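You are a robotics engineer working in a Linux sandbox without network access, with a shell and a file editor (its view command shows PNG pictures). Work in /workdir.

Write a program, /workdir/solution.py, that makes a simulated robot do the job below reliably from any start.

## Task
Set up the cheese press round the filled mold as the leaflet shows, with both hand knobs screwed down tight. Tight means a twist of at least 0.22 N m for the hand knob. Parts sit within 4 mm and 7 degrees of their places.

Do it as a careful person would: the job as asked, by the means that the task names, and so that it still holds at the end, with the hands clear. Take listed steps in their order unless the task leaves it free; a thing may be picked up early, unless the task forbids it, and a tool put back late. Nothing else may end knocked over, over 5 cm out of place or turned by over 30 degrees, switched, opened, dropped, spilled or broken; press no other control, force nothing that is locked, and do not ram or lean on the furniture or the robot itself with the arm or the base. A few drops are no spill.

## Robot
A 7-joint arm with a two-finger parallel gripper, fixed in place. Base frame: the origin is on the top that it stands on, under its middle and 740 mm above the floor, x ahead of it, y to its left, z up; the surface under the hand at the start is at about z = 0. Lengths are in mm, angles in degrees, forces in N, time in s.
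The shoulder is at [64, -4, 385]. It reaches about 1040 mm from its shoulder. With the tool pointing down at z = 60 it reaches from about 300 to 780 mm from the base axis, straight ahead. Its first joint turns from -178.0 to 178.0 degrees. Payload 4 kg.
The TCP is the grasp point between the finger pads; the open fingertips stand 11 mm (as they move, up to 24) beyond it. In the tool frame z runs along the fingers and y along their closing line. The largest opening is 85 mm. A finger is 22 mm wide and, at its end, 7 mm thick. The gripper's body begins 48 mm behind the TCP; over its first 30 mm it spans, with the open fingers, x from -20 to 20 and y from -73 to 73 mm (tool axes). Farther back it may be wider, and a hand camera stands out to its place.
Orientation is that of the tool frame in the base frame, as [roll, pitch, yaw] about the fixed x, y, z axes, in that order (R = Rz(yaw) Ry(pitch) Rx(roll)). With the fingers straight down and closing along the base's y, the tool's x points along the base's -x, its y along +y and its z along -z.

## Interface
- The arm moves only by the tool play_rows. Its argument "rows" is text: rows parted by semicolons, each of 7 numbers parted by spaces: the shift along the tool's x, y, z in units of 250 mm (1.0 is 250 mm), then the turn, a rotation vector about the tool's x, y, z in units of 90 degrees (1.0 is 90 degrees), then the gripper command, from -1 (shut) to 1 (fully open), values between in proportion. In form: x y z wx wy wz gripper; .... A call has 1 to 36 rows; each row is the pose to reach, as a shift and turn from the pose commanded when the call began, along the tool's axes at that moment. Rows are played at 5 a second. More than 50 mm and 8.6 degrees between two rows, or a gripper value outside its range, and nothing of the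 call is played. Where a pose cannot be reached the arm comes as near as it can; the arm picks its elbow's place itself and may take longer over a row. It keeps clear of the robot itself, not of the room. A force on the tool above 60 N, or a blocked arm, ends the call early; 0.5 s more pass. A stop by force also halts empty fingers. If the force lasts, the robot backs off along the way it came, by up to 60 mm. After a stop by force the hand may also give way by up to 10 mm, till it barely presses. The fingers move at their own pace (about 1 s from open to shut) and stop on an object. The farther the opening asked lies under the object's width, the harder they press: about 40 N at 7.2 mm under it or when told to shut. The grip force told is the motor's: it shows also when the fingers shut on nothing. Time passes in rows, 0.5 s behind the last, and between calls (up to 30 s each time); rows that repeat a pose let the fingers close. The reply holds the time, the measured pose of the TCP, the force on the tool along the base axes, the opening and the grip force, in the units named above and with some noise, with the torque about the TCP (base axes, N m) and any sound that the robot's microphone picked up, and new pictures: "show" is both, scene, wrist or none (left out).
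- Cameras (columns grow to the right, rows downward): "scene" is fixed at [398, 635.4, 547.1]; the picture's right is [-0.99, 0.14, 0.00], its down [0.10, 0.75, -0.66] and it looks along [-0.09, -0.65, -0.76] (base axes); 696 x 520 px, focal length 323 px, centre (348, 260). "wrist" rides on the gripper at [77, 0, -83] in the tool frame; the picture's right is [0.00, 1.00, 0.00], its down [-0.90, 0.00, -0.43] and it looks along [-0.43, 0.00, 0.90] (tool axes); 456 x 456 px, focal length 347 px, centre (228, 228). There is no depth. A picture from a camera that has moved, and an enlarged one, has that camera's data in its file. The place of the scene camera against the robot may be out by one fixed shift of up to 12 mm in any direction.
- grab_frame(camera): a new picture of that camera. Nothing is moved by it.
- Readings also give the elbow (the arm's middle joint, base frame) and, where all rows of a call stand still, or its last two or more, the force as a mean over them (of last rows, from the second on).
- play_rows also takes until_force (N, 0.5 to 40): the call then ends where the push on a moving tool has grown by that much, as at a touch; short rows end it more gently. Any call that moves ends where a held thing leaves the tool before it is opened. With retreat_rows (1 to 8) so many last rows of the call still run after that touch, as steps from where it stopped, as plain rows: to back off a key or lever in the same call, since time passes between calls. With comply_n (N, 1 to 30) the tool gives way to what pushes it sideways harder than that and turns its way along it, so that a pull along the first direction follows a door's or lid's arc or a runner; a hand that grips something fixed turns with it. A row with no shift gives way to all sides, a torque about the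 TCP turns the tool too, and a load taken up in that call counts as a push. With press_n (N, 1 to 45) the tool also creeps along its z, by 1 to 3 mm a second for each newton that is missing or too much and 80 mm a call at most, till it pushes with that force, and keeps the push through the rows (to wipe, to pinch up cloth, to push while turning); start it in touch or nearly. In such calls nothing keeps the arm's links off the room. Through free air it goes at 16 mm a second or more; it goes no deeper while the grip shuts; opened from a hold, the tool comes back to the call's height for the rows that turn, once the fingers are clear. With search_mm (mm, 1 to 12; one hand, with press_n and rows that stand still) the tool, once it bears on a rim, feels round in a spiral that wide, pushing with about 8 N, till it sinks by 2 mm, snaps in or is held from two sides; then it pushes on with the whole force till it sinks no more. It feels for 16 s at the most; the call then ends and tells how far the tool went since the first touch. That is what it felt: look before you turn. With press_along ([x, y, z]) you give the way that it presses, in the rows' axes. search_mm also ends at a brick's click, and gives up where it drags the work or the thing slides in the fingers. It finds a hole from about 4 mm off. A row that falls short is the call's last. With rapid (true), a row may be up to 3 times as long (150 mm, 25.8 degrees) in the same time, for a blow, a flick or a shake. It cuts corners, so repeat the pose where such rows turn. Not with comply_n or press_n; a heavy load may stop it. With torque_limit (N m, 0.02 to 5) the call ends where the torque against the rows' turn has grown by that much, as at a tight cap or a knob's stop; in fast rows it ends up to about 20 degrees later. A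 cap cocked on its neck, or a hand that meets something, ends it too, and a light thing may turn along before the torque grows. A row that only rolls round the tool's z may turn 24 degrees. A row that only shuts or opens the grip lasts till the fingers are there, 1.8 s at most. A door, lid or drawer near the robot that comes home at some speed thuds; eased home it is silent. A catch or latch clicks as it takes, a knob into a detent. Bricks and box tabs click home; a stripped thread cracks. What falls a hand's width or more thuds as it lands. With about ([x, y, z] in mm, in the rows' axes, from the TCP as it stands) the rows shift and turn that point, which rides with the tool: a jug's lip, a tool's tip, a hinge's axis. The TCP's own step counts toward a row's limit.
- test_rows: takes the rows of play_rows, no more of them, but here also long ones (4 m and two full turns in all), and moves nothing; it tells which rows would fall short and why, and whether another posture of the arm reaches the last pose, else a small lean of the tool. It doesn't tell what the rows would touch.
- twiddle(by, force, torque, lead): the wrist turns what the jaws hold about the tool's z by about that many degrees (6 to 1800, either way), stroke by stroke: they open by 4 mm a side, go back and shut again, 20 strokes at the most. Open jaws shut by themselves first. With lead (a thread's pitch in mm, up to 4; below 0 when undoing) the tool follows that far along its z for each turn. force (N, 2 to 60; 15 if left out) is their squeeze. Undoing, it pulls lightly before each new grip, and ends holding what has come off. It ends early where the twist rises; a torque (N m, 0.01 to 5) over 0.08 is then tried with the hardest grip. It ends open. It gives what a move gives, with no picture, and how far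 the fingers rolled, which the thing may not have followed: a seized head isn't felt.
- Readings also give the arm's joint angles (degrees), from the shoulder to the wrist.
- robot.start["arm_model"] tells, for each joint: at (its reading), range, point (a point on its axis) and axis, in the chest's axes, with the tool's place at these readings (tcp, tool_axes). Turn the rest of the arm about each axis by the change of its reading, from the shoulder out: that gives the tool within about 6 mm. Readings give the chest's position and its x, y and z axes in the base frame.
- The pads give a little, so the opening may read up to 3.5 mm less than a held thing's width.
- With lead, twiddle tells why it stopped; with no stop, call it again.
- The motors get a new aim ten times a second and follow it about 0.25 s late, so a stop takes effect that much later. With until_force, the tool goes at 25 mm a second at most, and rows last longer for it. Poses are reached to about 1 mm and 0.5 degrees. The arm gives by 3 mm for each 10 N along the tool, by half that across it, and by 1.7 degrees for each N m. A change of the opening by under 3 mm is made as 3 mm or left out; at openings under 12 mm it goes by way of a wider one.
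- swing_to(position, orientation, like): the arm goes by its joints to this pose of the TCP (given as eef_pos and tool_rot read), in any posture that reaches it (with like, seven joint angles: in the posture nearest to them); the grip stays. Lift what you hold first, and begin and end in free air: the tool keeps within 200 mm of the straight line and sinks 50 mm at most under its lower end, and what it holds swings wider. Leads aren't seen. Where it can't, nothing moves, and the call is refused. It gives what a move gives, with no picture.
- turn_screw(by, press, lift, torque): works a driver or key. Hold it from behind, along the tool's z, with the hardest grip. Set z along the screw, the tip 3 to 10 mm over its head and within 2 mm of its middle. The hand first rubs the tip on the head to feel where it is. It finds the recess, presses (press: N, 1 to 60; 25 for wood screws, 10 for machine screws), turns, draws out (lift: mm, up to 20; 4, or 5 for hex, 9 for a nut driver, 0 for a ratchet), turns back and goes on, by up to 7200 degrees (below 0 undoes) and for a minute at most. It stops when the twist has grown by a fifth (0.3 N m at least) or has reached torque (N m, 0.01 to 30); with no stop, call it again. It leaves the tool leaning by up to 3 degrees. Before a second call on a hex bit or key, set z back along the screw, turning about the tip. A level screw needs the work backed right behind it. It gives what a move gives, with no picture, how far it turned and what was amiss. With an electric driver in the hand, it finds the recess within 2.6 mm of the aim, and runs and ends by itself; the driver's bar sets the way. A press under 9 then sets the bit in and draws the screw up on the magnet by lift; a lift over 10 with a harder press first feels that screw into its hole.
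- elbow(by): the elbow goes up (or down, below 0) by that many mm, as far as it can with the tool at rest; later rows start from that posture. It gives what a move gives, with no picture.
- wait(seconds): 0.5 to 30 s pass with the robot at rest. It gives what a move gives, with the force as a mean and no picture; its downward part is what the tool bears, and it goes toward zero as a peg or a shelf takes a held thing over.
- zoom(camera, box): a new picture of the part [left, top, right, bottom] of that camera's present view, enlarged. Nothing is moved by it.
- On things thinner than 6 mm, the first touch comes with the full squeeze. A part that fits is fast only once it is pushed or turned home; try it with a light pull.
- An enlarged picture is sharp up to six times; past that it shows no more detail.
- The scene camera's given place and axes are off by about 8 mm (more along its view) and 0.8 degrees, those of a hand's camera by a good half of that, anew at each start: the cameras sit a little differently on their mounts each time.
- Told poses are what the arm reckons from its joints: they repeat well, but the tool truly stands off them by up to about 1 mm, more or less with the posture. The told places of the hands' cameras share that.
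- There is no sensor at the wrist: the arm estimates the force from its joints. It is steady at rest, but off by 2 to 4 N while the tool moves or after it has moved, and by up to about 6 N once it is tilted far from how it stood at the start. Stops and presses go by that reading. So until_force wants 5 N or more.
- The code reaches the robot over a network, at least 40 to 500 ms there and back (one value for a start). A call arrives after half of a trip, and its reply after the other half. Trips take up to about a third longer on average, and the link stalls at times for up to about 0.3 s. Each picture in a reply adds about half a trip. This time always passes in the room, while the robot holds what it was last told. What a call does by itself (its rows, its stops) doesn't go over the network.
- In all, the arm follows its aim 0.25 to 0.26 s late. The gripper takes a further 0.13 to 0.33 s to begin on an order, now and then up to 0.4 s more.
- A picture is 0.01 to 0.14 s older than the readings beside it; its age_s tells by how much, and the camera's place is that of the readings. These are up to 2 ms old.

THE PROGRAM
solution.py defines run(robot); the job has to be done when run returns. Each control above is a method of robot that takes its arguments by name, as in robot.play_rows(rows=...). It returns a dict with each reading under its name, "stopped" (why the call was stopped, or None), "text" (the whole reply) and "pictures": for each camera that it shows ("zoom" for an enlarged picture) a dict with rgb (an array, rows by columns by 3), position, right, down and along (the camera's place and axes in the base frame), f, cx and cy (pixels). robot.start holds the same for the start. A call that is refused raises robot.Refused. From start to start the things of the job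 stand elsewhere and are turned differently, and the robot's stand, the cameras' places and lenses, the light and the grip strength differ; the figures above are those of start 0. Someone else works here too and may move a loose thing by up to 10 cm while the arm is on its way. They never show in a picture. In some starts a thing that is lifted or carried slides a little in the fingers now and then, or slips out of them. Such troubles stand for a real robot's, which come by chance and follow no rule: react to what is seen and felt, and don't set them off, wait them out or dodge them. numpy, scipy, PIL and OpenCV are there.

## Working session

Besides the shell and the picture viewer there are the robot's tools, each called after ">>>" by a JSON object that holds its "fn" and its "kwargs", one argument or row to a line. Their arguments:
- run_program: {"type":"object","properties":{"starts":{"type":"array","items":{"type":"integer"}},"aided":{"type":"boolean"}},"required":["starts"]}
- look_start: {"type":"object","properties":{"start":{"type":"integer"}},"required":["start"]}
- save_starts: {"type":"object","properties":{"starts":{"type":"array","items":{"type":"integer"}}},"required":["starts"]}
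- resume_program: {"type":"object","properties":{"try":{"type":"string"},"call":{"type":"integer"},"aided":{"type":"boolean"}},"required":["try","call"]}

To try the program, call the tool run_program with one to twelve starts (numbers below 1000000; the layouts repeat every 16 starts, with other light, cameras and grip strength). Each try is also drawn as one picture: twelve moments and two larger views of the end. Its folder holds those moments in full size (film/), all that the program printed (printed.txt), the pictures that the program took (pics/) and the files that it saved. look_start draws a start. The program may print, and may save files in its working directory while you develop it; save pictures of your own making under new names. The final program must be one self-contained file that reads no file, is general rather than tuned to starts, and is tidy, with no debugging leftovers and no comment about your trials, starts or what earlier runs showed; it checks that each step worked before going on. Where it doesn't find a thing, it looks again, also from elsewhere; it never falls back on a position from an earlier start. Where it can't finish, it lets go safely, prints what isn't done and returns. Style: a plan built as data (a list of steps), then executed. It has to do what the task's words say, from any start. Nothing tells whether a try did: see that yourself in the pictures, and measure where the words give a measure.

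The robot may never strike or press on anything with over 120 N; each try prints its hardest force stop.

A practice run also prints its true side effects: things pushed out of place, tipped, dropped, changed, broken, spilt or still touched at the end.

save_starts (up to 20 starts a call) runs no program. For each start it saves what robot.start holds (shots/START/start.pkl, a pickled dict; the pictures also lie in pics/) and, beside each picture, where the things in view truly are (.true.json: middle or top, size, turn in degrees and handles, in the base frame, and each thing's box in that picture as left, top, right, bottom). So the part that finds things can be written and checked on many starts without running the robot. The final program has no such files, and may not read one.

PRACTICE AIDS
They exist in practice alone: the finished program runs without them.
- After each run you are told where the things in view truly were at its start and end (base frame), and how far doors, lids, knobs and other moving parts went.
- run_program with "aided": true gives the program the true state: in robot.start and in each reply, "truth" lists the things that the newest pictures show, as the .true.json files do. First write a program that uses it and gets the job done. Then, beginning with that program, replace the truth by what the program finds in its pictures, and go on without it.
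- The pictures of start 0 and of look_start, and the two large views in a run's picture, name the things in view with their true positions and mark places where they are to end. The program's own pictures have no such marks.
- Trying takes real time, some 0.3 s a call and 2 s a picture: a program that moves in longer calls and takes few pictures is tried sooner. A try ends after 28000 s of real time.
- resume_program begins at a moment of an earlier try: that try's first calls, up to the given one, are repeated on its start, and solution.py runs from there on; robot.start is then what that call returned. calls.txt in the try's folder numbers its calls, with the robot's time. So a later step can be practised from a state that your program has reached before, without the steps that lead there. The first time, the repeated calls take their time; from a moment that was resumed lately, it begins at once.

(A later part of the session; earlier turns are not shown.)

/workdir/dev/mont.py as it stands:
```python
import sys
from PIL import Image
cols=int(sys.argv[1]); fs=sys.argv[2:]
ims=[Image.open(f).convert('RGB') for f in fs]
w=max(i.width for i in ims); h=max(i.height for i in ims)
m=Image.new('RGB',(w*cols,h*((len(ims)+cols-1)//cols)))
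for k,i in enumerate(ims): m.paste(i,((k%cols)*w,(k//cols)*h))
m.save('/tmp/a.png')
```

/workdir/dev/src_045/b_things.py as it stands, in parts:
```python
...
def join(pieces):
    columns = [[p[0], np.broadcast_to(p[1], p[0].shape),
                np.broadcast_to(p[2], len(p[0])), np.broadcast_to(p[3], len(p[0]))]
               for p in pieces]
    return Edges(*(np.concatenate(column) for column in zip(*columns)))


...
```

>>> {"fn": "run_program", "kwargs": {
  "starts": [188,189,190,191,192,193,194,195,196,197,198,199]
}}

```text
start 188: the program ran to its end; ended at 880 s after 283 calls; force stops 0; side effects: none; picture: runs/046_start188/film.png
truly, at the start (base frame, mm): whey pan middle [55.0, 340.0, 10.0], turned -78.0 degrees; filled cheese mold middle [315.0, 444.0, 39.0], turned -34.0 degrees; follower middle [508.0, 83.0, 19.0], turned 106.0 degrees; pusher block middle [393.0, -8.0, 23.0], turned -149.0 degrees; pressure bar middle [681.0, -95.0, 9.0], turned 153.0 degrees; press spring middle [666.0, 47.0, 17.0], turned 68.0 degrees; thrust collar middle [502.0, -49.0, 6.0], turned -120.0 degrees; press spring middle [581.0, 181.0, 17.0], turned 42.0 degrees; thrust collar middle [347.0, -169.0, 6.0], turned 130.0 degrees; hand knob middle [-43.0, 456.0, 12.0], turned 77.0 degrees; hand knob middle [160.0, 528.0, 12.0], turned 139.0 degrees; cheese press leaflet middle [741.0, 217.0, 133.0], turned -45.0 degrees
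truly, at the end (base frame, mm): whey pan middle [305.0, 205.0, 43.0], turned 133.0 degrees; filled cheese mold middle [305.0, 205.0, 75.0], turned -132.0 degrees; follower middle [306.0, 204.0, 105.0], turned 114.0 degrees; pusher block middle [306.0, 204.0, 121.0], turned -149.0 degrees; pressure bar middle [306.0, 204.0, 153.0], turned 135.0 degrees; press spring middle [243.0, 268.0, 180.0], turned 121.0 degrees; thrust collar middle [370.0, 139.0, 202.0], turned -128.0 degrees; press spring middle [370.0, 141.0, 179.0], turned 67.0 degrees; hand knob middle [242.0, 267.0, 219.0], turned 33.0 degrees; hand knob middle [369.0, 140.0, 219.0], turned -53.0 degrees; cheese press base middle [306.0, 204.0, 108.0], turned -45.0 degrees
The cheese press is set up and both hand knobs are tight.

start 189: the program ran to its end; ended at 864 s after 326 calls; force stops 0; side effects: none; picture: runs/046_start189/film.png
truly, at the start (base frame, mm): whey pan middle [504.0, 423.0, 10.0], turned -149.0 degrees; filled cheese mold middle [735.0, 126.0, 39.0], turned -60.0 degrees; follower middle [305.0, 167.0, 19.0], turned -130.0 degrees; pusher block middle [168.0, -32.0, 23.0], turned 128.0 degrees; pressure bar middle [383.0, -135.0, 9.0], turned 61.0 degrees; press spring middle [168.0, 201.0, 17.0], turned -167.0 degrees; thrust collar middle [303.0, -52.0, 6.0], turned 179.0 degrees; press spring middle [598.0, 40.0, 17.0], turned -168.0 degrees; thrust collar middle [532.0, -42.0, 6.0], turned -130.0 degrees; hand knob middle [912.0, 445.0, 12.0], turned -135.0 degrees; hand knob middle [699.0, 334.0, 12.0], turned -5.0 degrees
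truly, at the end (base frame, mm): whey pan middle [557.0, 189.0, 43.0], turned -134.0 degrees; filled cheese mold middle [557.0, 189.0, 76.0], turned -31.0 degrees; follower middle [557.0, 189.0, 105.0], turned -168.0 degrees; pusher block middle [557.0, 190.0, 121.0], turned 143.0 degrees; pressure bar middle [557.0, 190.0, 153.0], turned 45.0 degrees; press spring middle [494.0, 125.0, 179.0], turned -166.0 degrees; thrust collar middle [494.0, 126.0, 201.0], turned -109.0 degrees; hand knob middle [621.0, 253.0, 219.0], turned -67.0 degrees; hand knob middle [494.0, 126.0, 218.0], turned -170.0 degrees; cheese press base middle [557.0, 189.0, 108.0], turned -135.0 degrees
The cheese press is set up and both hand knobs are tight.

start 190: the program ran to its end; ended at 923 s after 324 calls; force stops 0; side effects: none; picture: runs/046_start190/film.png
truly, at the start (base frame, mm): whey pan middle [227.0, 532.0, 10.0], turned 52.0 degrees; filled cheese mold middle [396.0, 507.0, 39.0], turned 13.0 degrees; follower middle [470.0, 91.0, 19.0], turned -122.0 degrees; pusher block middle [731.0, 240.0, 23.0], turned -135.0 degrees; pressure bar middle [621.0, 442.0, 9.0], turned -178.0 degrees; press spring middle [578.0, 310.0, 17.0], turned -21.0 degrees; thrust collar middle [659.0, 99.0, 6.0], turned 93.0 degrees; press spring middle [841.0, 264.0, 17.0], turned 172.0 degrees; thrust collar middle [687.0, 49.0, 6.0], turned 75.0 degrees; hand knob middle [22.0, 234.0, 12.0], turned -150.0 degrees; hand knob middle [60.0, 380.0, 12.0], turned 55.0 degrees
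truly, at the end (base frame, mm): whey pan middle [422.0, 309.0, 43.0], turned 2.0 degrees; filled cheese mold middle [422.0, 310.0, 75.0], turned -39.0 degrees; follower middle [423.0, 310.0, 105.0], turned -92.0 degrees; pusher block middle [423.0, 310.0, 121.0], turned -112.0 degrees; pressure bar middle [423.0, 310.0, 153.0], turned -180.0 degrees; press spring middle [513.0, 310.0, 179.0], turned -6.0 degrees; press spring middle [333.0, 310.0, 180.0], turned -160.0 degrees; thrust collar middle [513.0, 310.0, 201.0], turned 98.0 degrees; hand knob middle [512.0, 310.0, 218.0], turned -4.0 degrees; hand knob middle [332.0, 310.0, 219.0], turned 43.0 degrees; cheese press base middle [422.0, 310.0, 108.0], turned 0.0 degrees
The cheese press is set up and both hand knobs are tight.

start 191: the program ran to its end; ended at 923 s after 288 calls; force stops 0; side effects: none; picture: runs/046_start191/film.png
truly, at the start (base frame, mm): whey pan middle [52.0, 295.0, 10.0], turned -26.0 degrees; filled cheese mold middle [190.0, 576.0, 39.0], turned -53.0 degrees; follower middle [356.0, -32.0, 19.0], turned 46.0 degrees; pusher block middle [172.0, 8.0, 23.0], turned 56.0 degrees; pressure bar middle [402.0, -181.0, 9.0], turned 19.0 degrees; press spring middle [439.0, 42.0, 17.0], turned 6.0 degrees; thrust collar middle [417.0, 279.0, 6.0], turned 123.0 degrees; press spring middle [625.0, 36.0, 17.0], turned 28.0 degrees; thrust collar middle [514.0, 136.0, 6.0], turned -64.0 degrees; hand knob middle [119.0, 499.0, 12.0], turned 135.0 degrees; hand knob middle [150.0, 382.0, 12.0], turned -91.0 degrees; cheese press base middle [305.0, 204.0, 108.0], turned -45.0 degrees; cheese press leaflet middle [743.0, 227.0, 133.0], turned -46.0 degrees
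truly, at the end (base frame, mm): whey pan middle [306.0, 204.0, 43.0], turned -168.0 degrees; filled cheese mold middle [305.0, 204.0, 76.0], turned -166.0 degrees; follower middle [305.0, 204.0, 105.0], turned 69.0 degrees; pusher block middle [305.0, 203.0, 121.0], turned 40.0 degrees; pressure bar middle [306.0, 204.0, 153.0], turned -45.0 degrees; press spring middle [242.0, 267.0, 180.0], turned 60.0 degrees; thrust collar middle [370.0, 140.0, 202.0], turned 115.0 degrees; press spring middle [369.0, 139.0, 179.0], turned 62.0 degrees; thrust collar middle [242.0, 267.0, 202.0], turned -18.0 degrees; hand knob middle [242.0, 267.0, 219.0], turned 158.0 degrees; hand knob middle [369.0, 140.0, 219.0], turned 73.0 degrees; cheese press base middle [305.0, 204.0, 108.0], turned -45.0 degrees
The cheese press is set up and both hand knobs are tight.

start 192: the program ran to its end; ended at 862 s after 286 calls; force stops 0; side effects: none; picture: runs/046_start192/film.png
truly, at the start (base frame, mm): whey pan middle [130.0, 309.0, 10.0], turned 7.0 degrees; filled cheese mold middle [-65.0, 380.0, 39.0], turned -105.0 degrees; follower middle [464.0, 148.0, 19.0], turned 159.0 degrees; pusher block middle [691.0, 122.0, 23.0], turned -43.0 degrees; pressure bar middle [712.0, 418.0, 9.0], turned -166.0 degrees; press spring middle [569.0, 491.0, 17.0], turned 154.0 degrees; thrust collar middle [435.0, 481.0, 6.0], turned -13.0 degrees; press spring middle [548.0, 62.0, 17.0], turned -52.0 degrees; thrust collar middle [627.0, 211.0, 6.0], turned -150.0 degrees; hand knob middle [193.0, 568.0, 12.0], turned -84.0 degrees; hand knob middle [282.0, 541.0, 12.0], turned 31.0 degrees; cheese press base middle [372.0, 360.0, 108.0], turned 0.0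 degrees
truly, at the end (base frame, mm): whey pan middle [371.0, 359.0, 43.0], turned -56.0 degrees; filled cheese mold middle [371.0, 359.0, 75.0], turned 149.0 degrees; follower middle [371.0, 360.0, 105.0], turned -179.0 degrees; pusher block middle [371.0, 361.0, 121.0], turned -5.0 degrees; pressure bar middle [373.0, 360.0, 153.0], turned 180.0 degrees; press spring middle [462.0, 361.0, 179.0], turned 153.0 degrees; thrust collar middle [462.0, 360.0, 201.0], turned -92.0 degrees; press spring middle [282.0, 360.0, 180.0], turned -3.0 degrees; thrust collar middle [283.0, 360.0, 202.0], turned -112.0 degrees; hand knob middle [282.0, 360.0, 219.0], turned -37.0 degrees; hand knob middle [462.0, 360.0, 218.0], turned -162.0 degrees; cheese press base middle [372.0, 360.0, 108.0], turned 0.0 degrees
The cheese press is set up and both hand knobs are tight.

start 193: the program ran to its end; ended at 877 s after 317 calls; force stops 0; side effects: none; picture: runs/046_start193/film.png
truly, at the start (base frame, mm): whey pan middle [169.0, 586.0, 10.0], turned -99.0 degrees; filled cheese mold middle [538.0, 499.0, 39.0], turned 25.0 degrees; follower middle [138.0, 293.0, 19.0], turned -116.0 degrees; pusher block middle [298.0, 47.0, 23.0], turned -134.0 degrees; pressure bar middle [475.0, 172.0, 9.0], turned 76.0 degrees; press spring middle [208.0, 483.0, 17.0], turned -178.0 degrees; thrust collar middle [411.0, -72.0, 6.0], turned -4.0 degrees; press spring middle [504.0, 312.0, 17.0], turned 142.0 degrees; thrust collar middle [353.0, 172.0, 6.0], turned 82.0 degrees; hand knob middle [388.0, 621.0, 12.0], turned -1.0 degrees; hand knob middle [304.0, 740.0, 12.0], turned -78.0 degrees; cheese press leaflet middle [686.0, 104.0, 133.0],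 turned -87.0 degrees; cheese press base middle [360.0, 428.0, 108.0], turned -90.0 degrees
truly, at the end (base frame, mm): whey pan middle [360.0, 428.0, 43.0], turned -91.0 degrees; filled cheese mold middle [359.0, 428.0, 75.0], turned 62.0 degrees; follower middle [360.0, 428.0, 105.0], turned -136.0 degrees; pusher block middle [361.0, 427.0, 121.0], turned -105.0 degrees; pressure bar middle [361.0, 428.0, 153.0], turned 90.0 degrees; thrust collar middle [361.0, 338.0, 201.0], turned 57.0 degrees; press spring middle [361.0, 339.0, 179.0], turned 153.0 degrees; hand knob middle [360.0, 338.0, 218.0], turned 161.0 degrees; hand knob middle [360.0, 518.0, 219.0], turned -31.0 degrees; cheese press base middle [360.0, 428.0, 108.0], turned -90.0 degrees
The cheese press is set up and both hand knobs are tight.

start 194: the program ran to its end; ended at 895 s after 307 calls; force stops 0; side effects: none; picture: runs/046_start194/film.png
truly, at the start (base frame, mm): whey pan middle [91.0, 406.0, 10.0], turned -51.0 degrees; filled cheese mold middle [225.0, 623.0, 39.0], turned -47.0 degrees; follower middle [359.0, -80.0, 19.0], turned -28.0 degrees; pusher block middle [259.0, 40.0, 23.0], turned 81.0 degrees; pressure bar middle [418.0, 304.0, 9.0], turned 120.0 degrees; press spring middle [175.0, 86.0, 17.0], turned 138.0 degrees; thrust collar middle [549.0, -33.0, 6.0], turned -136.0 degrees; press spring middle [528.0, 118.0, 17.0], turned 19.0 degrees; thrust collar middle [697.0, 56.0, 6.0], turned -96.0 degrees; hand knob middle [276.0, 453.0, 12.0], turned -119.0 degrees; hand knob middle [68.0, 599.0, 12.0], turned -154.0 degrees; cheese press leaflet middle [731.0, 227.0, 133.0], turned -44.0 degrees; cheese press base middle [305.0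, 204.0, 108.0], turned -45.0 degrees
truly, at the end (base frame, mm): whey pan middle [306.0, 202.0, 43.0], turned -166.0 degrees; filled cheese mold middle [306.0, 203.0, 75.0], turned -160.0 degrees; follower middle [305.0, 203.0, 105.0], turned 32.0 degrees; pusher block middle [306.0, 203.0, 121.0], turned 67.0 degrees; pressure bar middle [306.0, 204.0, 153.0], turned -45.0 degrees; press spring middle [369.0, 141.0, 179.0], turned 174.0 degrees; thrust collar middle [369.0, 140.0, 201.0], turned -102.0 degrees; press spring middle [242.0, 266.0, 180.0], turned 62.0 degrees; thrust collar middle [242.0, 267.0, 202.0], turned -36.0 degrees; hand knob middle [242.0, 267.0, 219.0], turned -87.0 degrees; hand knob middle [369.0, 140.0, 218.0], turned -47.0 degrees; cheese press base middle [305.0, 204.0, 108.0], turned -45.0 degrees
The cheese press is set up and both hand knobs are tight.

start 195: the program ran to its end; ended at 855 s after 287 calls; force stops 0; side effects: none; picture: runs/046_start195/film.png
truly, at the start (base frame, mm): whey pan middle [229.0, 255.0, 10.0], turned -103.0 degrees; filled cheese mold middle [490.0, 306.0, 39.0], turned 81.0 degrees; follower middle [103.0, -254.0, 19.0], turned -109.0 degrees; pusher block middle [295.0, -182.0, 23.0], turned 127.0 degrees; pressure bar middle [422.0, -319.0, 9.0], turned 65.0 degrees; press spring middle [492.0, -61.0, 17.0], turned -133.0 degrees; thrust collar middle [219.0, -232.0, 6.0], turned 130.0 degrees; press spring middle [554.0, -165.0, 17.0], turned 99.0 degrees; thrust collar middle [276.0, -275.0, 6.0], turned -34.0 degrees; hand knob middle [353.0, 304.0, 12.0], turned -120.0 degrees; hand knob middle [296.0, 417.0, 12.0], turned 84.0 degrees; cheese press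 base middle [360.0, 28.0, 108.0], turned -90.0 degrees
truly, at the end (base frame, mm): whey pan middle [360.0, 28.0, 43.0], turned 90.0 degrees; filled cheese mold middle [360.0, 29.0, 75.0], turned 127.0 degrees; follower middle [360.0, 28.0, 105.0], turned 3.0 degrees; pusher block middle [360.0, 28.0, 121.0], turned -150.0 degrees; pressure bar middle [360.0, 28.0, 153.0], turned -90.0 degrees; press spring middle [360.0, -61.0, 179.0], turned -141.0 degrees; thrust collar middle [360.0, 118.0, 202.0], turned -152.0 degrees; press spring middle [360.0, 118.0, 179.0], turned 159.0 degrees; thrust collar middle [361.0, -62.0, 202.0], turned 1.0 degrees; hand knob middle [360.0, -62.0, 219.0], turned 99.0 degrees; hand knob middle [360.0, 118.0, 219.0], turned -19.0 degrees; cheese press base middle [360.0, 28.0, 108.0], turned -90.0 degrees
The cheese press is set up and both hand knobs are tight.

start 196: the program ran to its end; ended at 931 s after 294 calls; force stops 0; side effects: none; picture: runs/046_start196/film.png
truly, at the start (base frame, mm): whey pan middle [370.0, 146.0, 10.0], turned 123.0 degrees; filled cheese mold middle [631.0, 149.0, 39.0], turned -176.0 degrees; follower middle [428.0, -190.0, 19.0], turned -95.0 degrees; pusher block middle [563.0, -247.0, 23.0], turned 54.0 degrees; pressure bar middle [775.0, -227.0, 9.0], turned -135.0 degrees; press spring middle [893.0, -271.0, 17.0], turned -103.0 degrees; thrust collar middle [511.0, -291.0, 6.0], turned -38.0 degrees; press spring middle [720.0, -86.0, 17.0], turned 91.0 degrees; thrust collar middle [648.0, -127.0, 6.0], turned 163.0 degrees; hand knob middle [311.0, 272.0, 12.0], turned 97.0 degrees; hand knob middle [151.0, 273.0, 12.0], turned 98.0 degrees; cheese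 press base middle [518.0, -8.0, 108.0], turned -45.0 degrees
truly, at the end (base frame, mm): whey pan middle [516.0, -8.0, 43.0], turned 11.0 degrees; filled cheese mold middle [517.0, -9.0, 75.0], turned 132.0 degrees; follower middle [516.0, -8.0, 105.0], turned -65.0 degrees; pusher block middle [516.0, -8.0, 121.0], turned 75.0 degrees; pressure bar middle [518.0, -9.0, 153.0], turned 135.0 degrees; press spring middle [581.0, -72.0, 179.0], turned -90.0 degrees; thrust collar middle [582.0, -72.0, 201.0], turned -26.0 degrees; press spring middle [454.0, 54.0, 180.0], turned 114.0 degrees; thrust collar middle [455.0, 55.0, 202.0], turned 179.0 degrees; hand knob middle [581.0, -72.0, 218.0], turned -133.0 degrees; hand knob middle [454.0, 55.0, 219.0], turned 75.0 degrees; cheese press base middle [518.0, -9.0, 108.0], turned -45.0 degrees
The cheese press is set up and both hand knobs are tight.

start 197: the program ran to its end; ended at 831 s after 270 calls; force stops 0; side effects: none; picture: runs/046_start197/film.png
truly, at the start (base frame, mm): whey pan middle [214.0, 275.0, 10.0], turned -61.0 degrees; filled cheese mold middle [583.0, 56.0, 39.0], turned 25.0 degrees; follower middle [167.0, -230.0, 19.0], turned 151.0 degrees; pusher block middle [331.0, -197.0, 23.0], turned 64.0 degrees; pressure bar middle [470.0, -304.0, 9.0], turned -91.0 degrees; press spring middle [401.0, -177.0, 17.0], turned -105.0 degrees; thrust collar middle [396.0, -281.0, 6.0], turned 156.0 degrees; press spring middle [329.0, -270.0, 17.0], turned -121.0 degrees; thrust collar middle [529.0, -87.0, 6.0], turned 42.0 degrees; hand knob middle [351.0, 434.0, 12.0], turned 168.0 degrees; hand knob middle [440.0, 407.0, 12.0], turned -150.0 degrees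; cheese press leaflet middle [684.0, -272.0, 133.0], turned -90.0 degrees; cheese press base middle [360.0, 28.0, 108.0], turned -90.0 degrees
truly, at the end (base frame, mm): whey pan middle [360.0, 30.0, 43.0], turned -31.0 degrees; filled cheese mold middle [359.0, 29.0, 75.0], turned 101.0 degrees; follower middle [359.0, 28.0, 105.0], turned -111.0 degrees; pusher block middle [359.0, 29.0, 121.0], turned 148.0 degrees; pressure bar middle [360.0, 28.0, 153.0], turned 90.0 degrees; press spring middle [359.0, -62.0, 179.0], turned -89.0 degrees; thrust collar middle [360.0, 119.0, 202.0], turned -151.0 degrees; press spring middle [359.0, 118.0, 180.0], turned -59.0 degrees; thrust collar middle [361.0, -62.0, 202.0], turned 59.0 degrees; hand knob middle [360.0, -62.0, 219.0], turned -35.0 degrees; hand knob middle [360.0, 118.0, 219.0], turned -164.0 degrees; cheese press base middle [360.0, 28.0, 108.0], turned -90.0 degrees
The cheese press is set up and both hand knobs are tight.

start 198: the program ran to its end; ended at 973 s after 335 calls; force stops 0; side effects: none; picture: runs/046_start198/film.png
truly, at the start (base frame, mm): whey pan middle [332.0, 558.0, 10.0], turned -105.0 degrees; filled cheese mold middle [444.0, 731.0, 39.0], turned -115.0 degrees; follower middle [304.0, 124.0, 19.0], turned 101.0 degrees; pusher block middle [216.0, -28.0, 23.0], turned -17.0 degrees; pressure bar middle [395.0, 6.0, 9.0], turned -164.0 degrees; press spring middle [409.0, 142.0, 17.0], turned 45.0 degrees; thrust collar middle [233.0, 339.0, 6.0], turned -36.0 degrees; press spring middle [463.0, 108.0, 17.0], turned -13.0 degrees; thrust collar middle [314.0, -133.0, 6.0], turned -98.0 degrees; hand knob middle [495.0, 461.0, 12.0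], turned 85.0 degrees; hand knob middle [297.0, 695.0, 12.0], turned -135.0 degrees; cheese press base middle [360.0, 328.0, 108.0], turned -90.0 degrees
truly, at the end (base frame, mm): whey pan middle [360.0, 328.0, 42.0], turned -90.0 degrees; filled cheese mold middle [360.0, 328.0, 75.0], turned -93.0 degrees; follower middle [360.0, 328.0, 105.0], turned 116.0 degrees; pusher block middle [360.0, 328.0, 121.0], turned 35.0 degrees; pressure bar middle [360.0, 328.0, 153.0], turned -90.0 degrees; press spring middle [359.0, 416.0, 179.0], turned 60.0 degrees; thrust collar middle [361.0, 238.0, 201.0], turned -150.0 degrees; press spring middle [360.0, 237.0, 179.0], turned 13.0 degrees; thrust collar middle [361.0, 418.0, 202.0], turned -10.0 degrees; hand knob middle [360.0, 418.0, 219.0], turned 58.0 degrees; hand knob middle [360.0, 238.0, 218.0], turned 36.0 degrees; cheese press base middle [360.0, 328.0, 108.0], turned -90.0 degrees
The cheese press is set up and both hand knobs are tight.

start 199: the program ran to its end; ended at 803 s after 274 calls; force stops 0; side effects: none; picture: runs/046_start199/film.png
truly, at the start (base frame, mm): whey pan middle [127.0, 385.0, 10.0], turned -143.0 degrees; filled cheese mold middle [338.0, 446.0, 39.0], turned -137.0 degrees; follower middle [368.0, -225.0, 19.0], turned 175.0 degrees; pusher block middle [714.0, -204.0, 23.0], turned -123.0 degrees; pressure bar middle [684.0, -20.0, 9.0], turned 177.0 degrees; press spring middle [563.0, 231.0, 17.0], turned -145.0 degrees; thrust collar middle [567.0, -95.0, 6.0], turned -136.0 degrees; press spring middle [561.0, 26.0, 17.0], turned -62.0 degrees; thrust collar middle [780.0, -125.0, 6.0], turned -78.0 degrees; hand knob middle [346.0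, 295.0, 12.0], turned -130.0 degrees; hand knob middle [459.0, 305.0, 12.0], turned -151.0 degrees; cheese press base middle [412.0, 98.0, 108.0], turned -45.0 degrees; cheese press leaflet middle [853.0, 114.0, 133.0], turned -45.0 degrees
truly, at the end (base frame, mm): whey pan middle [412.0, 98.0, 43.0], turned 75.0 degrees; filled cheese mold middle [411.0, 97.0, 76.0], turned 125.0 degrees; follower middle [412.0, 98.0, 106.0], turned -132.0 degrees; pusher block middle [412.0, 98.0, 122.0], turned -109.0 degrees; pressure bar middle [413.0, 98.0, 153.0], turned 135.0 degrees; press spring middle [348.0, 161.0, 180.0], turned -146.0 degrees; thrust collar middle [475.0, 34.0, 202.0], turned -130.0 degrees; press spring middle [476.0, 34.0, 179.0], turned -6.0 degrees; thrust collar middle [348.0, 162.0, 202.0], turned -43.0 degrees; hand knob middle [475.0, 34.0, 219.0], turned 99.0 degrees; hand knob middle [348.0, 161.0, 219.0], turned -96.0 degrees; cheese press base middle [412.0, 98.0, 108.0], turned -45.0 degrees
The cheese press is set up and both hand knobs are tight.
```

```bash
cd /workdir/runs; ls 046_start188/film | tr '\n' ' '; echo; head -c 900 046_start188/calls.txt; echo; tail -n 14 046_start188/calls.txt | cut -c1-200; for d in 046_start*; do python3 - $d <<'EOF'
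import sys,re
L=[l.split() for l in open(sys.argv[1]+'/calls.txt') if l.strip()]
names=[next((w.strip(':,(') for w in l if re.match(r'(play_rows|grab_frame|test_rows|wait|twiddle|elbow|swing_to)',w)),'?') for l in L]
print(sys.argv[1],[(i,' '.join(n[:4] for n in names[max(i-6,0):i])) for i,n in enumerate(names) if n.startswith('wait')])
EOF
done
```

```text
00_0s.png 01_23s.png 02_55s.png 03_92s.png 04_121s.png 05_152s.png 06_192s.png 07_244s.png 08_308s.png 09_483s.png 10_684s.png 11_880s.png 
1 0.1 s grab_frame
2 2.0 s test_rows
3 9.6 s play_rows
4 11.0 s play_rows
5 11.1 s grab_frame
6 11.6 s test_rows
7 15.6 s play_rows
8 15.7 s grab_frame
9 16.0 s test_rows
10 18.8 s play_rows
11 18.9 s grab_frame
12 19.2 s test_rows
13 22.6 s play_rows
14 22.7 s grab_frame
15 22.9 s test_rows
16 25.7 s play_rows
17 25.8 s grab_frame
18 26.5 s test_rows
19 30.2 s play_rows
20 30.3 s grab_frame
21 30.5 s test_rows
22 35.7 s play_rows
23 35.9 s grab_frame
24 39.9 s test_rows
25 46.5 s play_rows
26 46.7 s grab_frame
27 47.1 s test_rows
28 49.8 s play_rows
29 49.9 s grab_frame
30 51.3 s play_rows
31 54.7 s play_rows
32 54.8 s grab_frame
33 55.9 s play_rows
34 57.5 s play_rows
35 59.4 s play_rows
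36 59.7 s test_rows
37 67.8 s play_rows
38 69.4 s play_rows
39 69.5 s grab_frame
40 71.0 s play_rows
41 72.1 s play_rows
42 74.8 s play_rows
43 76.6 s play_rows
44 78.6 s play_rows
45 78.8 s grab_frame
270 812.3 s grab_frame
271 815.8 s play_rows
272 816.9 s play_rows
273 849.6 s twiddle
274 850.7 s play_rows
275 852.5 s play_rows
276 852.7 s test_rows
277 856.9 s play_rows
278 857.0 s grab_frame
279 860.8 s play_rows
280 873.7 s twiddle
281 874.8 s play_rows
282 876.6 s play_rows
283 879.6 s play_rows
046_start188 []
046_start189 []
046_start190 []
046_start191 []
046_start192 []
046_start193 [(64, 'play play grab test play grab')]
046_start194 []
046_start195 []
046_start196 []
046_start197 []
046_start198 []
046_start199 []
```

```bash
cd /workdir/runs; python3 - <<'EOF'
import glob
from PIL import Image
m=Image.new('RGB',(456*4,456*2))
for i,s in enumerate((188,189,190,193)):
    fs=sorted(glob.glob('046_start%d/pics/*wrist.png'%s)); print(s,[f[-13:-10] for f in fs[-12:]])
f=Image.open('046_start189/film.png'); print(f.size)
EOF
```

```text
188 ['224', '227', '231', '236', '255', '258', '265', '285', '295', '304', '313', '322']
189 ['267', '270', '277', '284', '287', '294', '318', '321', '326', '350', '360', '367']
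190 ['262', '265', '271', '296', '299', '305', '313', '316', '322', '349', '358', '365']
193 ['253', '259', '266', '269', '276', '301', '304', '309', '333', '343', '351', '359']
(1280, 1000)
```

```bash
cd /workdir/runs; python3 ../dev/mont.py 4 046_start188/pics/{258,265}_wrist.png 046_start189/pics/{321,326}_wrist.png 046_start190/pics/{316,322}_wrist.png 046_start193/pics/{304,309}_wrist.png; cp /tmp/a.png /tmp/b.png; sed -n 52,75p 046_start193/calls.txt | tr '\n' ';'; ls 046_start193/pics | grep wrist.png | tr '\n' ' '
```

```text
52 84.5 s play_rows;53 84.6 s test_rows;54 89.0 s play_rows;55 89.1 s grab_frame;56 91.6 s play_rows;57 92.6 s play_rows;58 95.2 s play_rows;59 96.6 s play_rows;60 98.6 s play_rows;61 98.7 s grab_frame;62 99.4 s test_rows;63 102.4 s play_rows;64 102.5 s grab_frame;65 104.3 s wait;66 104.6 s test_rows;67 108.0 s play_rows;68 108.1 s grab_frame;69 108.4 s test_rows;70 114.2 s play_rows;71 114.3 s grab_frame;72 115.4 s test_rows;73 119.4 s play_rows;74 119.6 s grab_frame;75 121.2 s play_rows;000_wrist.png 005_wrist.png 009_wrist.png 012_wrist.png 016_wrist.png 019_wrist.png 023_wrist.png 026_wrist.png 031_wrist.png 034_wrist.png 038_wrist.png 044_wrist.png 053_wrist.png 057_wrist.png 061_wrist.png 067_wrist.png 074_wrist.png 078_wrist.png 083_wrist.png 087_wrist.png 090_wrist.png 094_wrist.png 100_wrist.png 110_wrist.png 113_wrist.png 117_wrist.png 123_wrist.png 131_wrist.png 134_wrist.png 140_wrist.png 147_wrist.png 150_wrist.png 154_wrist.png 159_wrist.png 167_wrist.png 171_wrist.png 174_wrist.png 181_wrist.png 189_wrist.png 192_wrist.png 195_wrist.png 201_wrist.png 210_wrist.png 213_wrist.png 216_wrist.png 222_wrist.png 228_wrist.png 231_wrist.png 235_wrist.png 240_wrist.png 247_wrist.png 250_wrist.png 253_wrist.png 259_wrist.png 266_wrist.png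 269_wrist.png 276_wrist.png 301_wrist.png 304_wrist.png 309_wrist.png 333_wrist.png 343_wrist.png 351_wrist.png 359_wrist.png 
```

View /tmp/b.png

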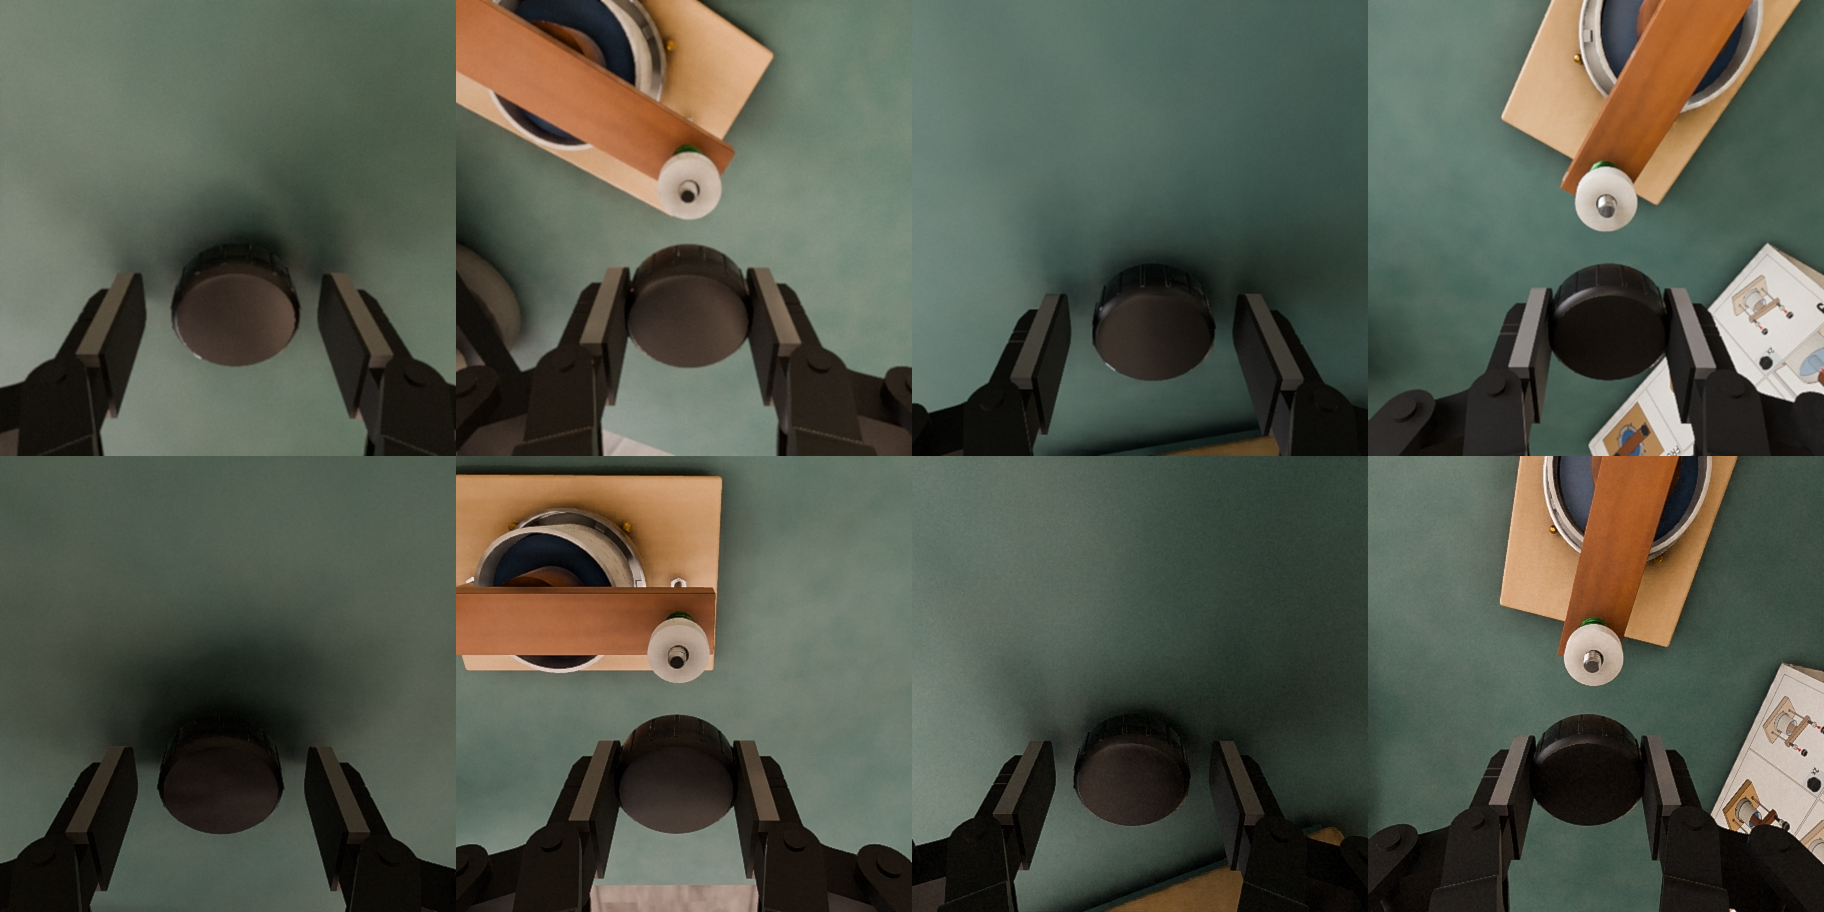

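View /workdir/runs/046_start193/film.png

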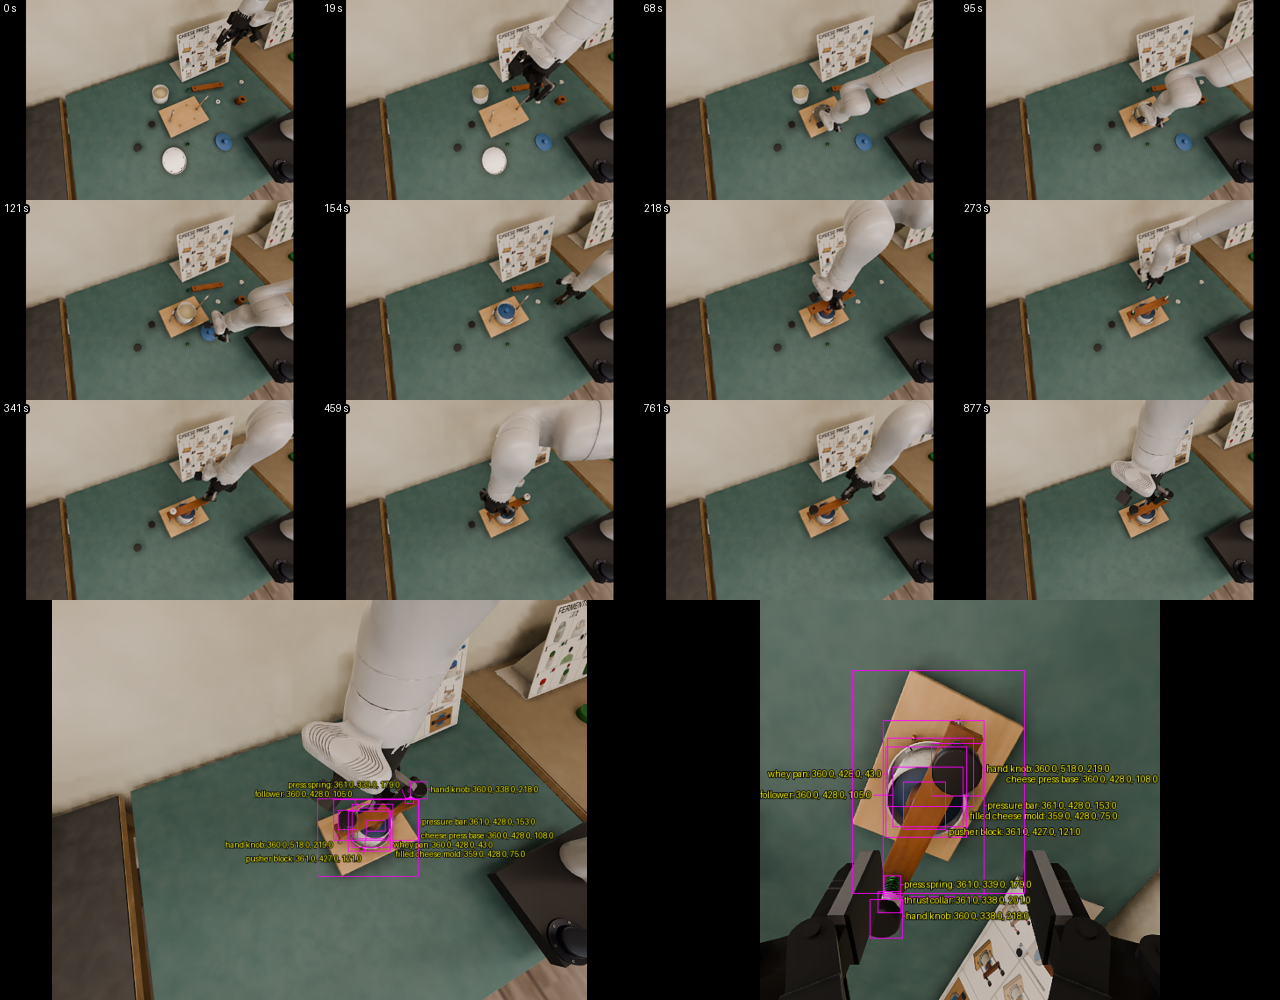

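```bash
cd /workdir/runs; python3 ../dev/mont.py 4 046_start188/pics/236_wrist.png 046_start189/pics/294_wrist.png 046_start190/pics/271_wrist.png 046_start193/pics/276_wrist.png; for d in 046_start*; do echo $d $(grep twiddle $d/calls.txt | tail -3 | awk '{print $1}' | while read n; do awk -v n=$n '$1==n-1{a=$2} $1==n{printf "%.0fs ", $2-a}' $d/calls.txt; done) $(cat $d/printed.txt); done; cmp ../solution.py 046_start199/solution.py && echo same
```

```text
046_start188 37s 33s 13s The cheese press is set up and both hand knobs are tight.
046_start189 27s 20s 13s The cheese press is set up and both hand knobs are tight.
046_start190 37s 20s 13s The cheese press is set up and both hand knobs are tight.
046_start191 27s 46s 13s The cheese press is set up and both hand knobs are tight.
046_start192 38s 21s 13s The cheese press is set up and both hand knobs are tight.
046_start193 31s 27s 13s The cheese press is set up and both hand knobs are tight.
046_start194 38s 58s 12s The cheese press is set up and both hand knobs are tight.
046_start195 19s 20s 13s The cheese press is set up and both hand knobs are tight.
046_start196 39s 20s 14s The cheese press is set up and both hand knobs are tight.
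046_start197 27s 21s 14s The cheese press is set up and both hand knobs are tight.
046_start198 16s 28s 14s The cheese press is set up and both hand knobs are tight.
046_start199 26s 32s 13s The cheese press is set up and both hand knobs are tight.
same
```

View /tmp/a.png

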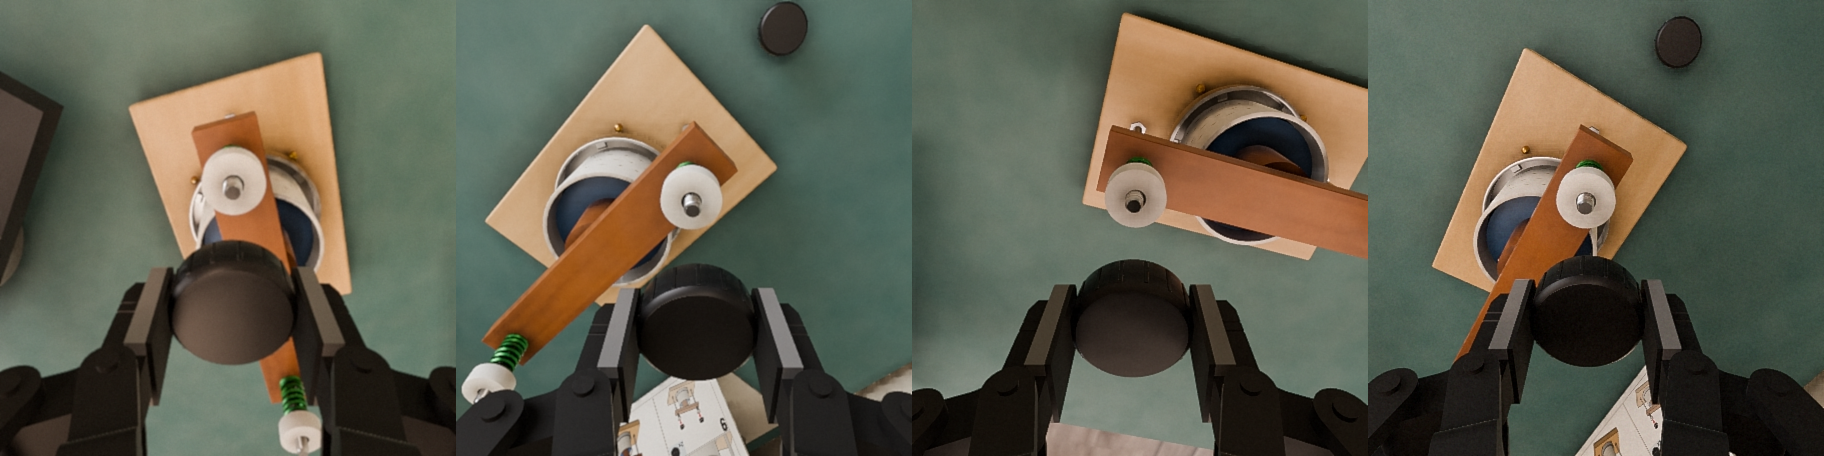

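```bash
cd /workdir/runs; for d in 045_start185 045_start1152; do grep twiddle $d/calls.log | tail -2 | sed -E 's/.*\] (\[.*)$/\1/' | cut -c1-420; done; grep -n '#' ../solution.py | grep -viE '^\S+# -----' | cut -c1-150
```

```text
['mean force: [0.4, 2.03, 0.14]', 'fingers rolled: 37.0', 'strokes: 2', 'stopped: the twist at the wrist rose to the torque asked for']
['mean force: [0.93, 0.72, 0.73]', 'fingers rolled: 2.0', 'strokes: 2', 'stopped: the twist at the wrist rose to the torque asked for']
['mean force: [0.91, 0.58, 0.37]', 'fingers rolled: 291.0', 'strokes: 4', 'stopped: the twist at the wrist rose to the torque asked for']
['mean force: [0.11, 0.39, -0.5]', 'fingers rolled: 1.0', 'strokes: 2', 'stopped: the twist at the wrist rose to the torque asked for']
112:    radius: float               # of a round body; half the width of a long one
113:    body: tuple                 # the heights between which the main body lies
114:    half_length: float = 0.0    # of a long body
115:    circles: tuple = ()         # further edges, on its top or its foot: (x, z, radius)
117:    grip_floor: float = 0.0     # the fingertips stay above this height
118:    grip_offset: float = 0.0    # from the axis to the wall, for things held by their wall
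119:    hollow: float = 0.0         # the height of the floor inside its wall
120:    tilts: tuple = ()           # in which it may lie after a fall; without 180, its ends are alike
142:RIM = replace(PAN, grip_floor=10.0)     # the pan as it is gripped above its lugs
184:    outer: np.ndarray           # on the silhouette
304:# Ranges of log(red / green), log(blue / green) and log(green), each less the table's.
318:# Ranges of log(green / blue) that are left of the light colours where the red is over-exposed.
401:            if name == "green":     # against wood, the coils are olive and seem thinner
404:            if name == "black":     # its upright faces mirror the table's colour
562:    plain = 1.0 * (kind is not SPRING)      # the ends of a coil are too uneven to show more than a slide
603:    if propped:                 # what is round it may have its own colour
713:WIDE = 85.0                     # the largest opening
716:MOST_SWIVEL = 135.0             # of the camera's side away from straight out
717:PLATE = (vec(10.0, 40.0, 87.0), vec(106.0, 172.0, 15.0))    # the stand: middle, half sizes
719:         (-55.0, 172.0, 30.0, 100.0, 1200.0))               # x, y, radius, bottom, top
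774:        self.aim = self.pose    # the pose last commanded
952:RELIEF = 200.0                  # half the side of the map of the press's heights
990:        self.board = None       # x along the rods, y towards the wall
991:        self.table = None       # the board's pose at the start
992:        self.leaflet = None     # at the middle of its foot, y towards its back
993:        self.wall = None        # its y in the table's frame
1124:    action: str                 # the Worker's method that does it
1127:    place: float = 0.0          # along the line of the rods
1128:    entry: float = 0.0          # height of the part's foot from which it is lowered by touch
1129:    seat: float = 0.0           # height of its foot where it comes to rest
1130:    past: float = 6.0           # how far below that height the seat is felt for
1131:    slack: float = SLACK        # how far above it the foot may seem to stay
1135:THREAD_START, THREAD_END, THREAD_PITCH = 215.0, 208.0, 1.25     # the heights are of a knob's foot
1152:# Where to look for things, in the table's frame.
1154:HOVER = 70.0                    # between the look at a part and the grip on it
1155:BAR_GRIP = 20.0                 # off the bar's middle, so that one of its holes is in view
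1156:PAN_LEAN = 34.0                 # from a hand that leans farther, the pan shows only the table's mirror image
1157:TURNING_LEANS = (-56, 44)       # the hand's leans between which a fallen part is turned
1158:WOUND_BACK = 60.0               # the swivel from which a knob is turned, far from the wrist's limit
1159:TIGHT = 0.34                    # N m
1160:CREEP = 0.65                    # how far the hand gives way outwards as it sets a part down
1161:TOLERANCE = 3.6                 # of a fitted part's place
1170:    next_tilt: np.ndarray       # in which it can be put down from this grip, towards the camera's side
1171:    square: np.ndarray          # it can be fitted from this grip
1172:    width: float                # of the thing between the fingers
1174:    play: float = 0.0           # how much narrower the thing may prove as it turns between the fingers
1242:        self.mount = np.eye(4)  # the hand camera's true pose in its told one
1243:        self.held = None        # with its pose in the tool frame
1244:        self.grip = None        # by which it was taken
1245:        self.misfits = 0        # the failed tries with that grip
1246:        self.retakes = 0        # how often the part of the present step was taken out again
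1248:        self.last_place = None  # of the part in hand or in mind
1249:        self.tumbled = set()    # the kinds of which a part may have fallen over
1250:        self.in_vain = []       # the places where it went for a part since it last got one
1252:    # ------------------------------------------------------------ looking and travelling
1354:    # ------------------------------------------------------------ finding the press and the parts
1510:    # ------------------------------------------------------------ picking up
1541:        else:                   # this view tells less than the earlier ones
1572:        if seen.score < 0.3:    # its edges may be lost in the hand's shadow
1630:    # ------------------------------------------------------------ putting down
1781:    # ------------------------------------------------------------ the knobs
1879:    # ------------------------------------------------------------ setbacks
```

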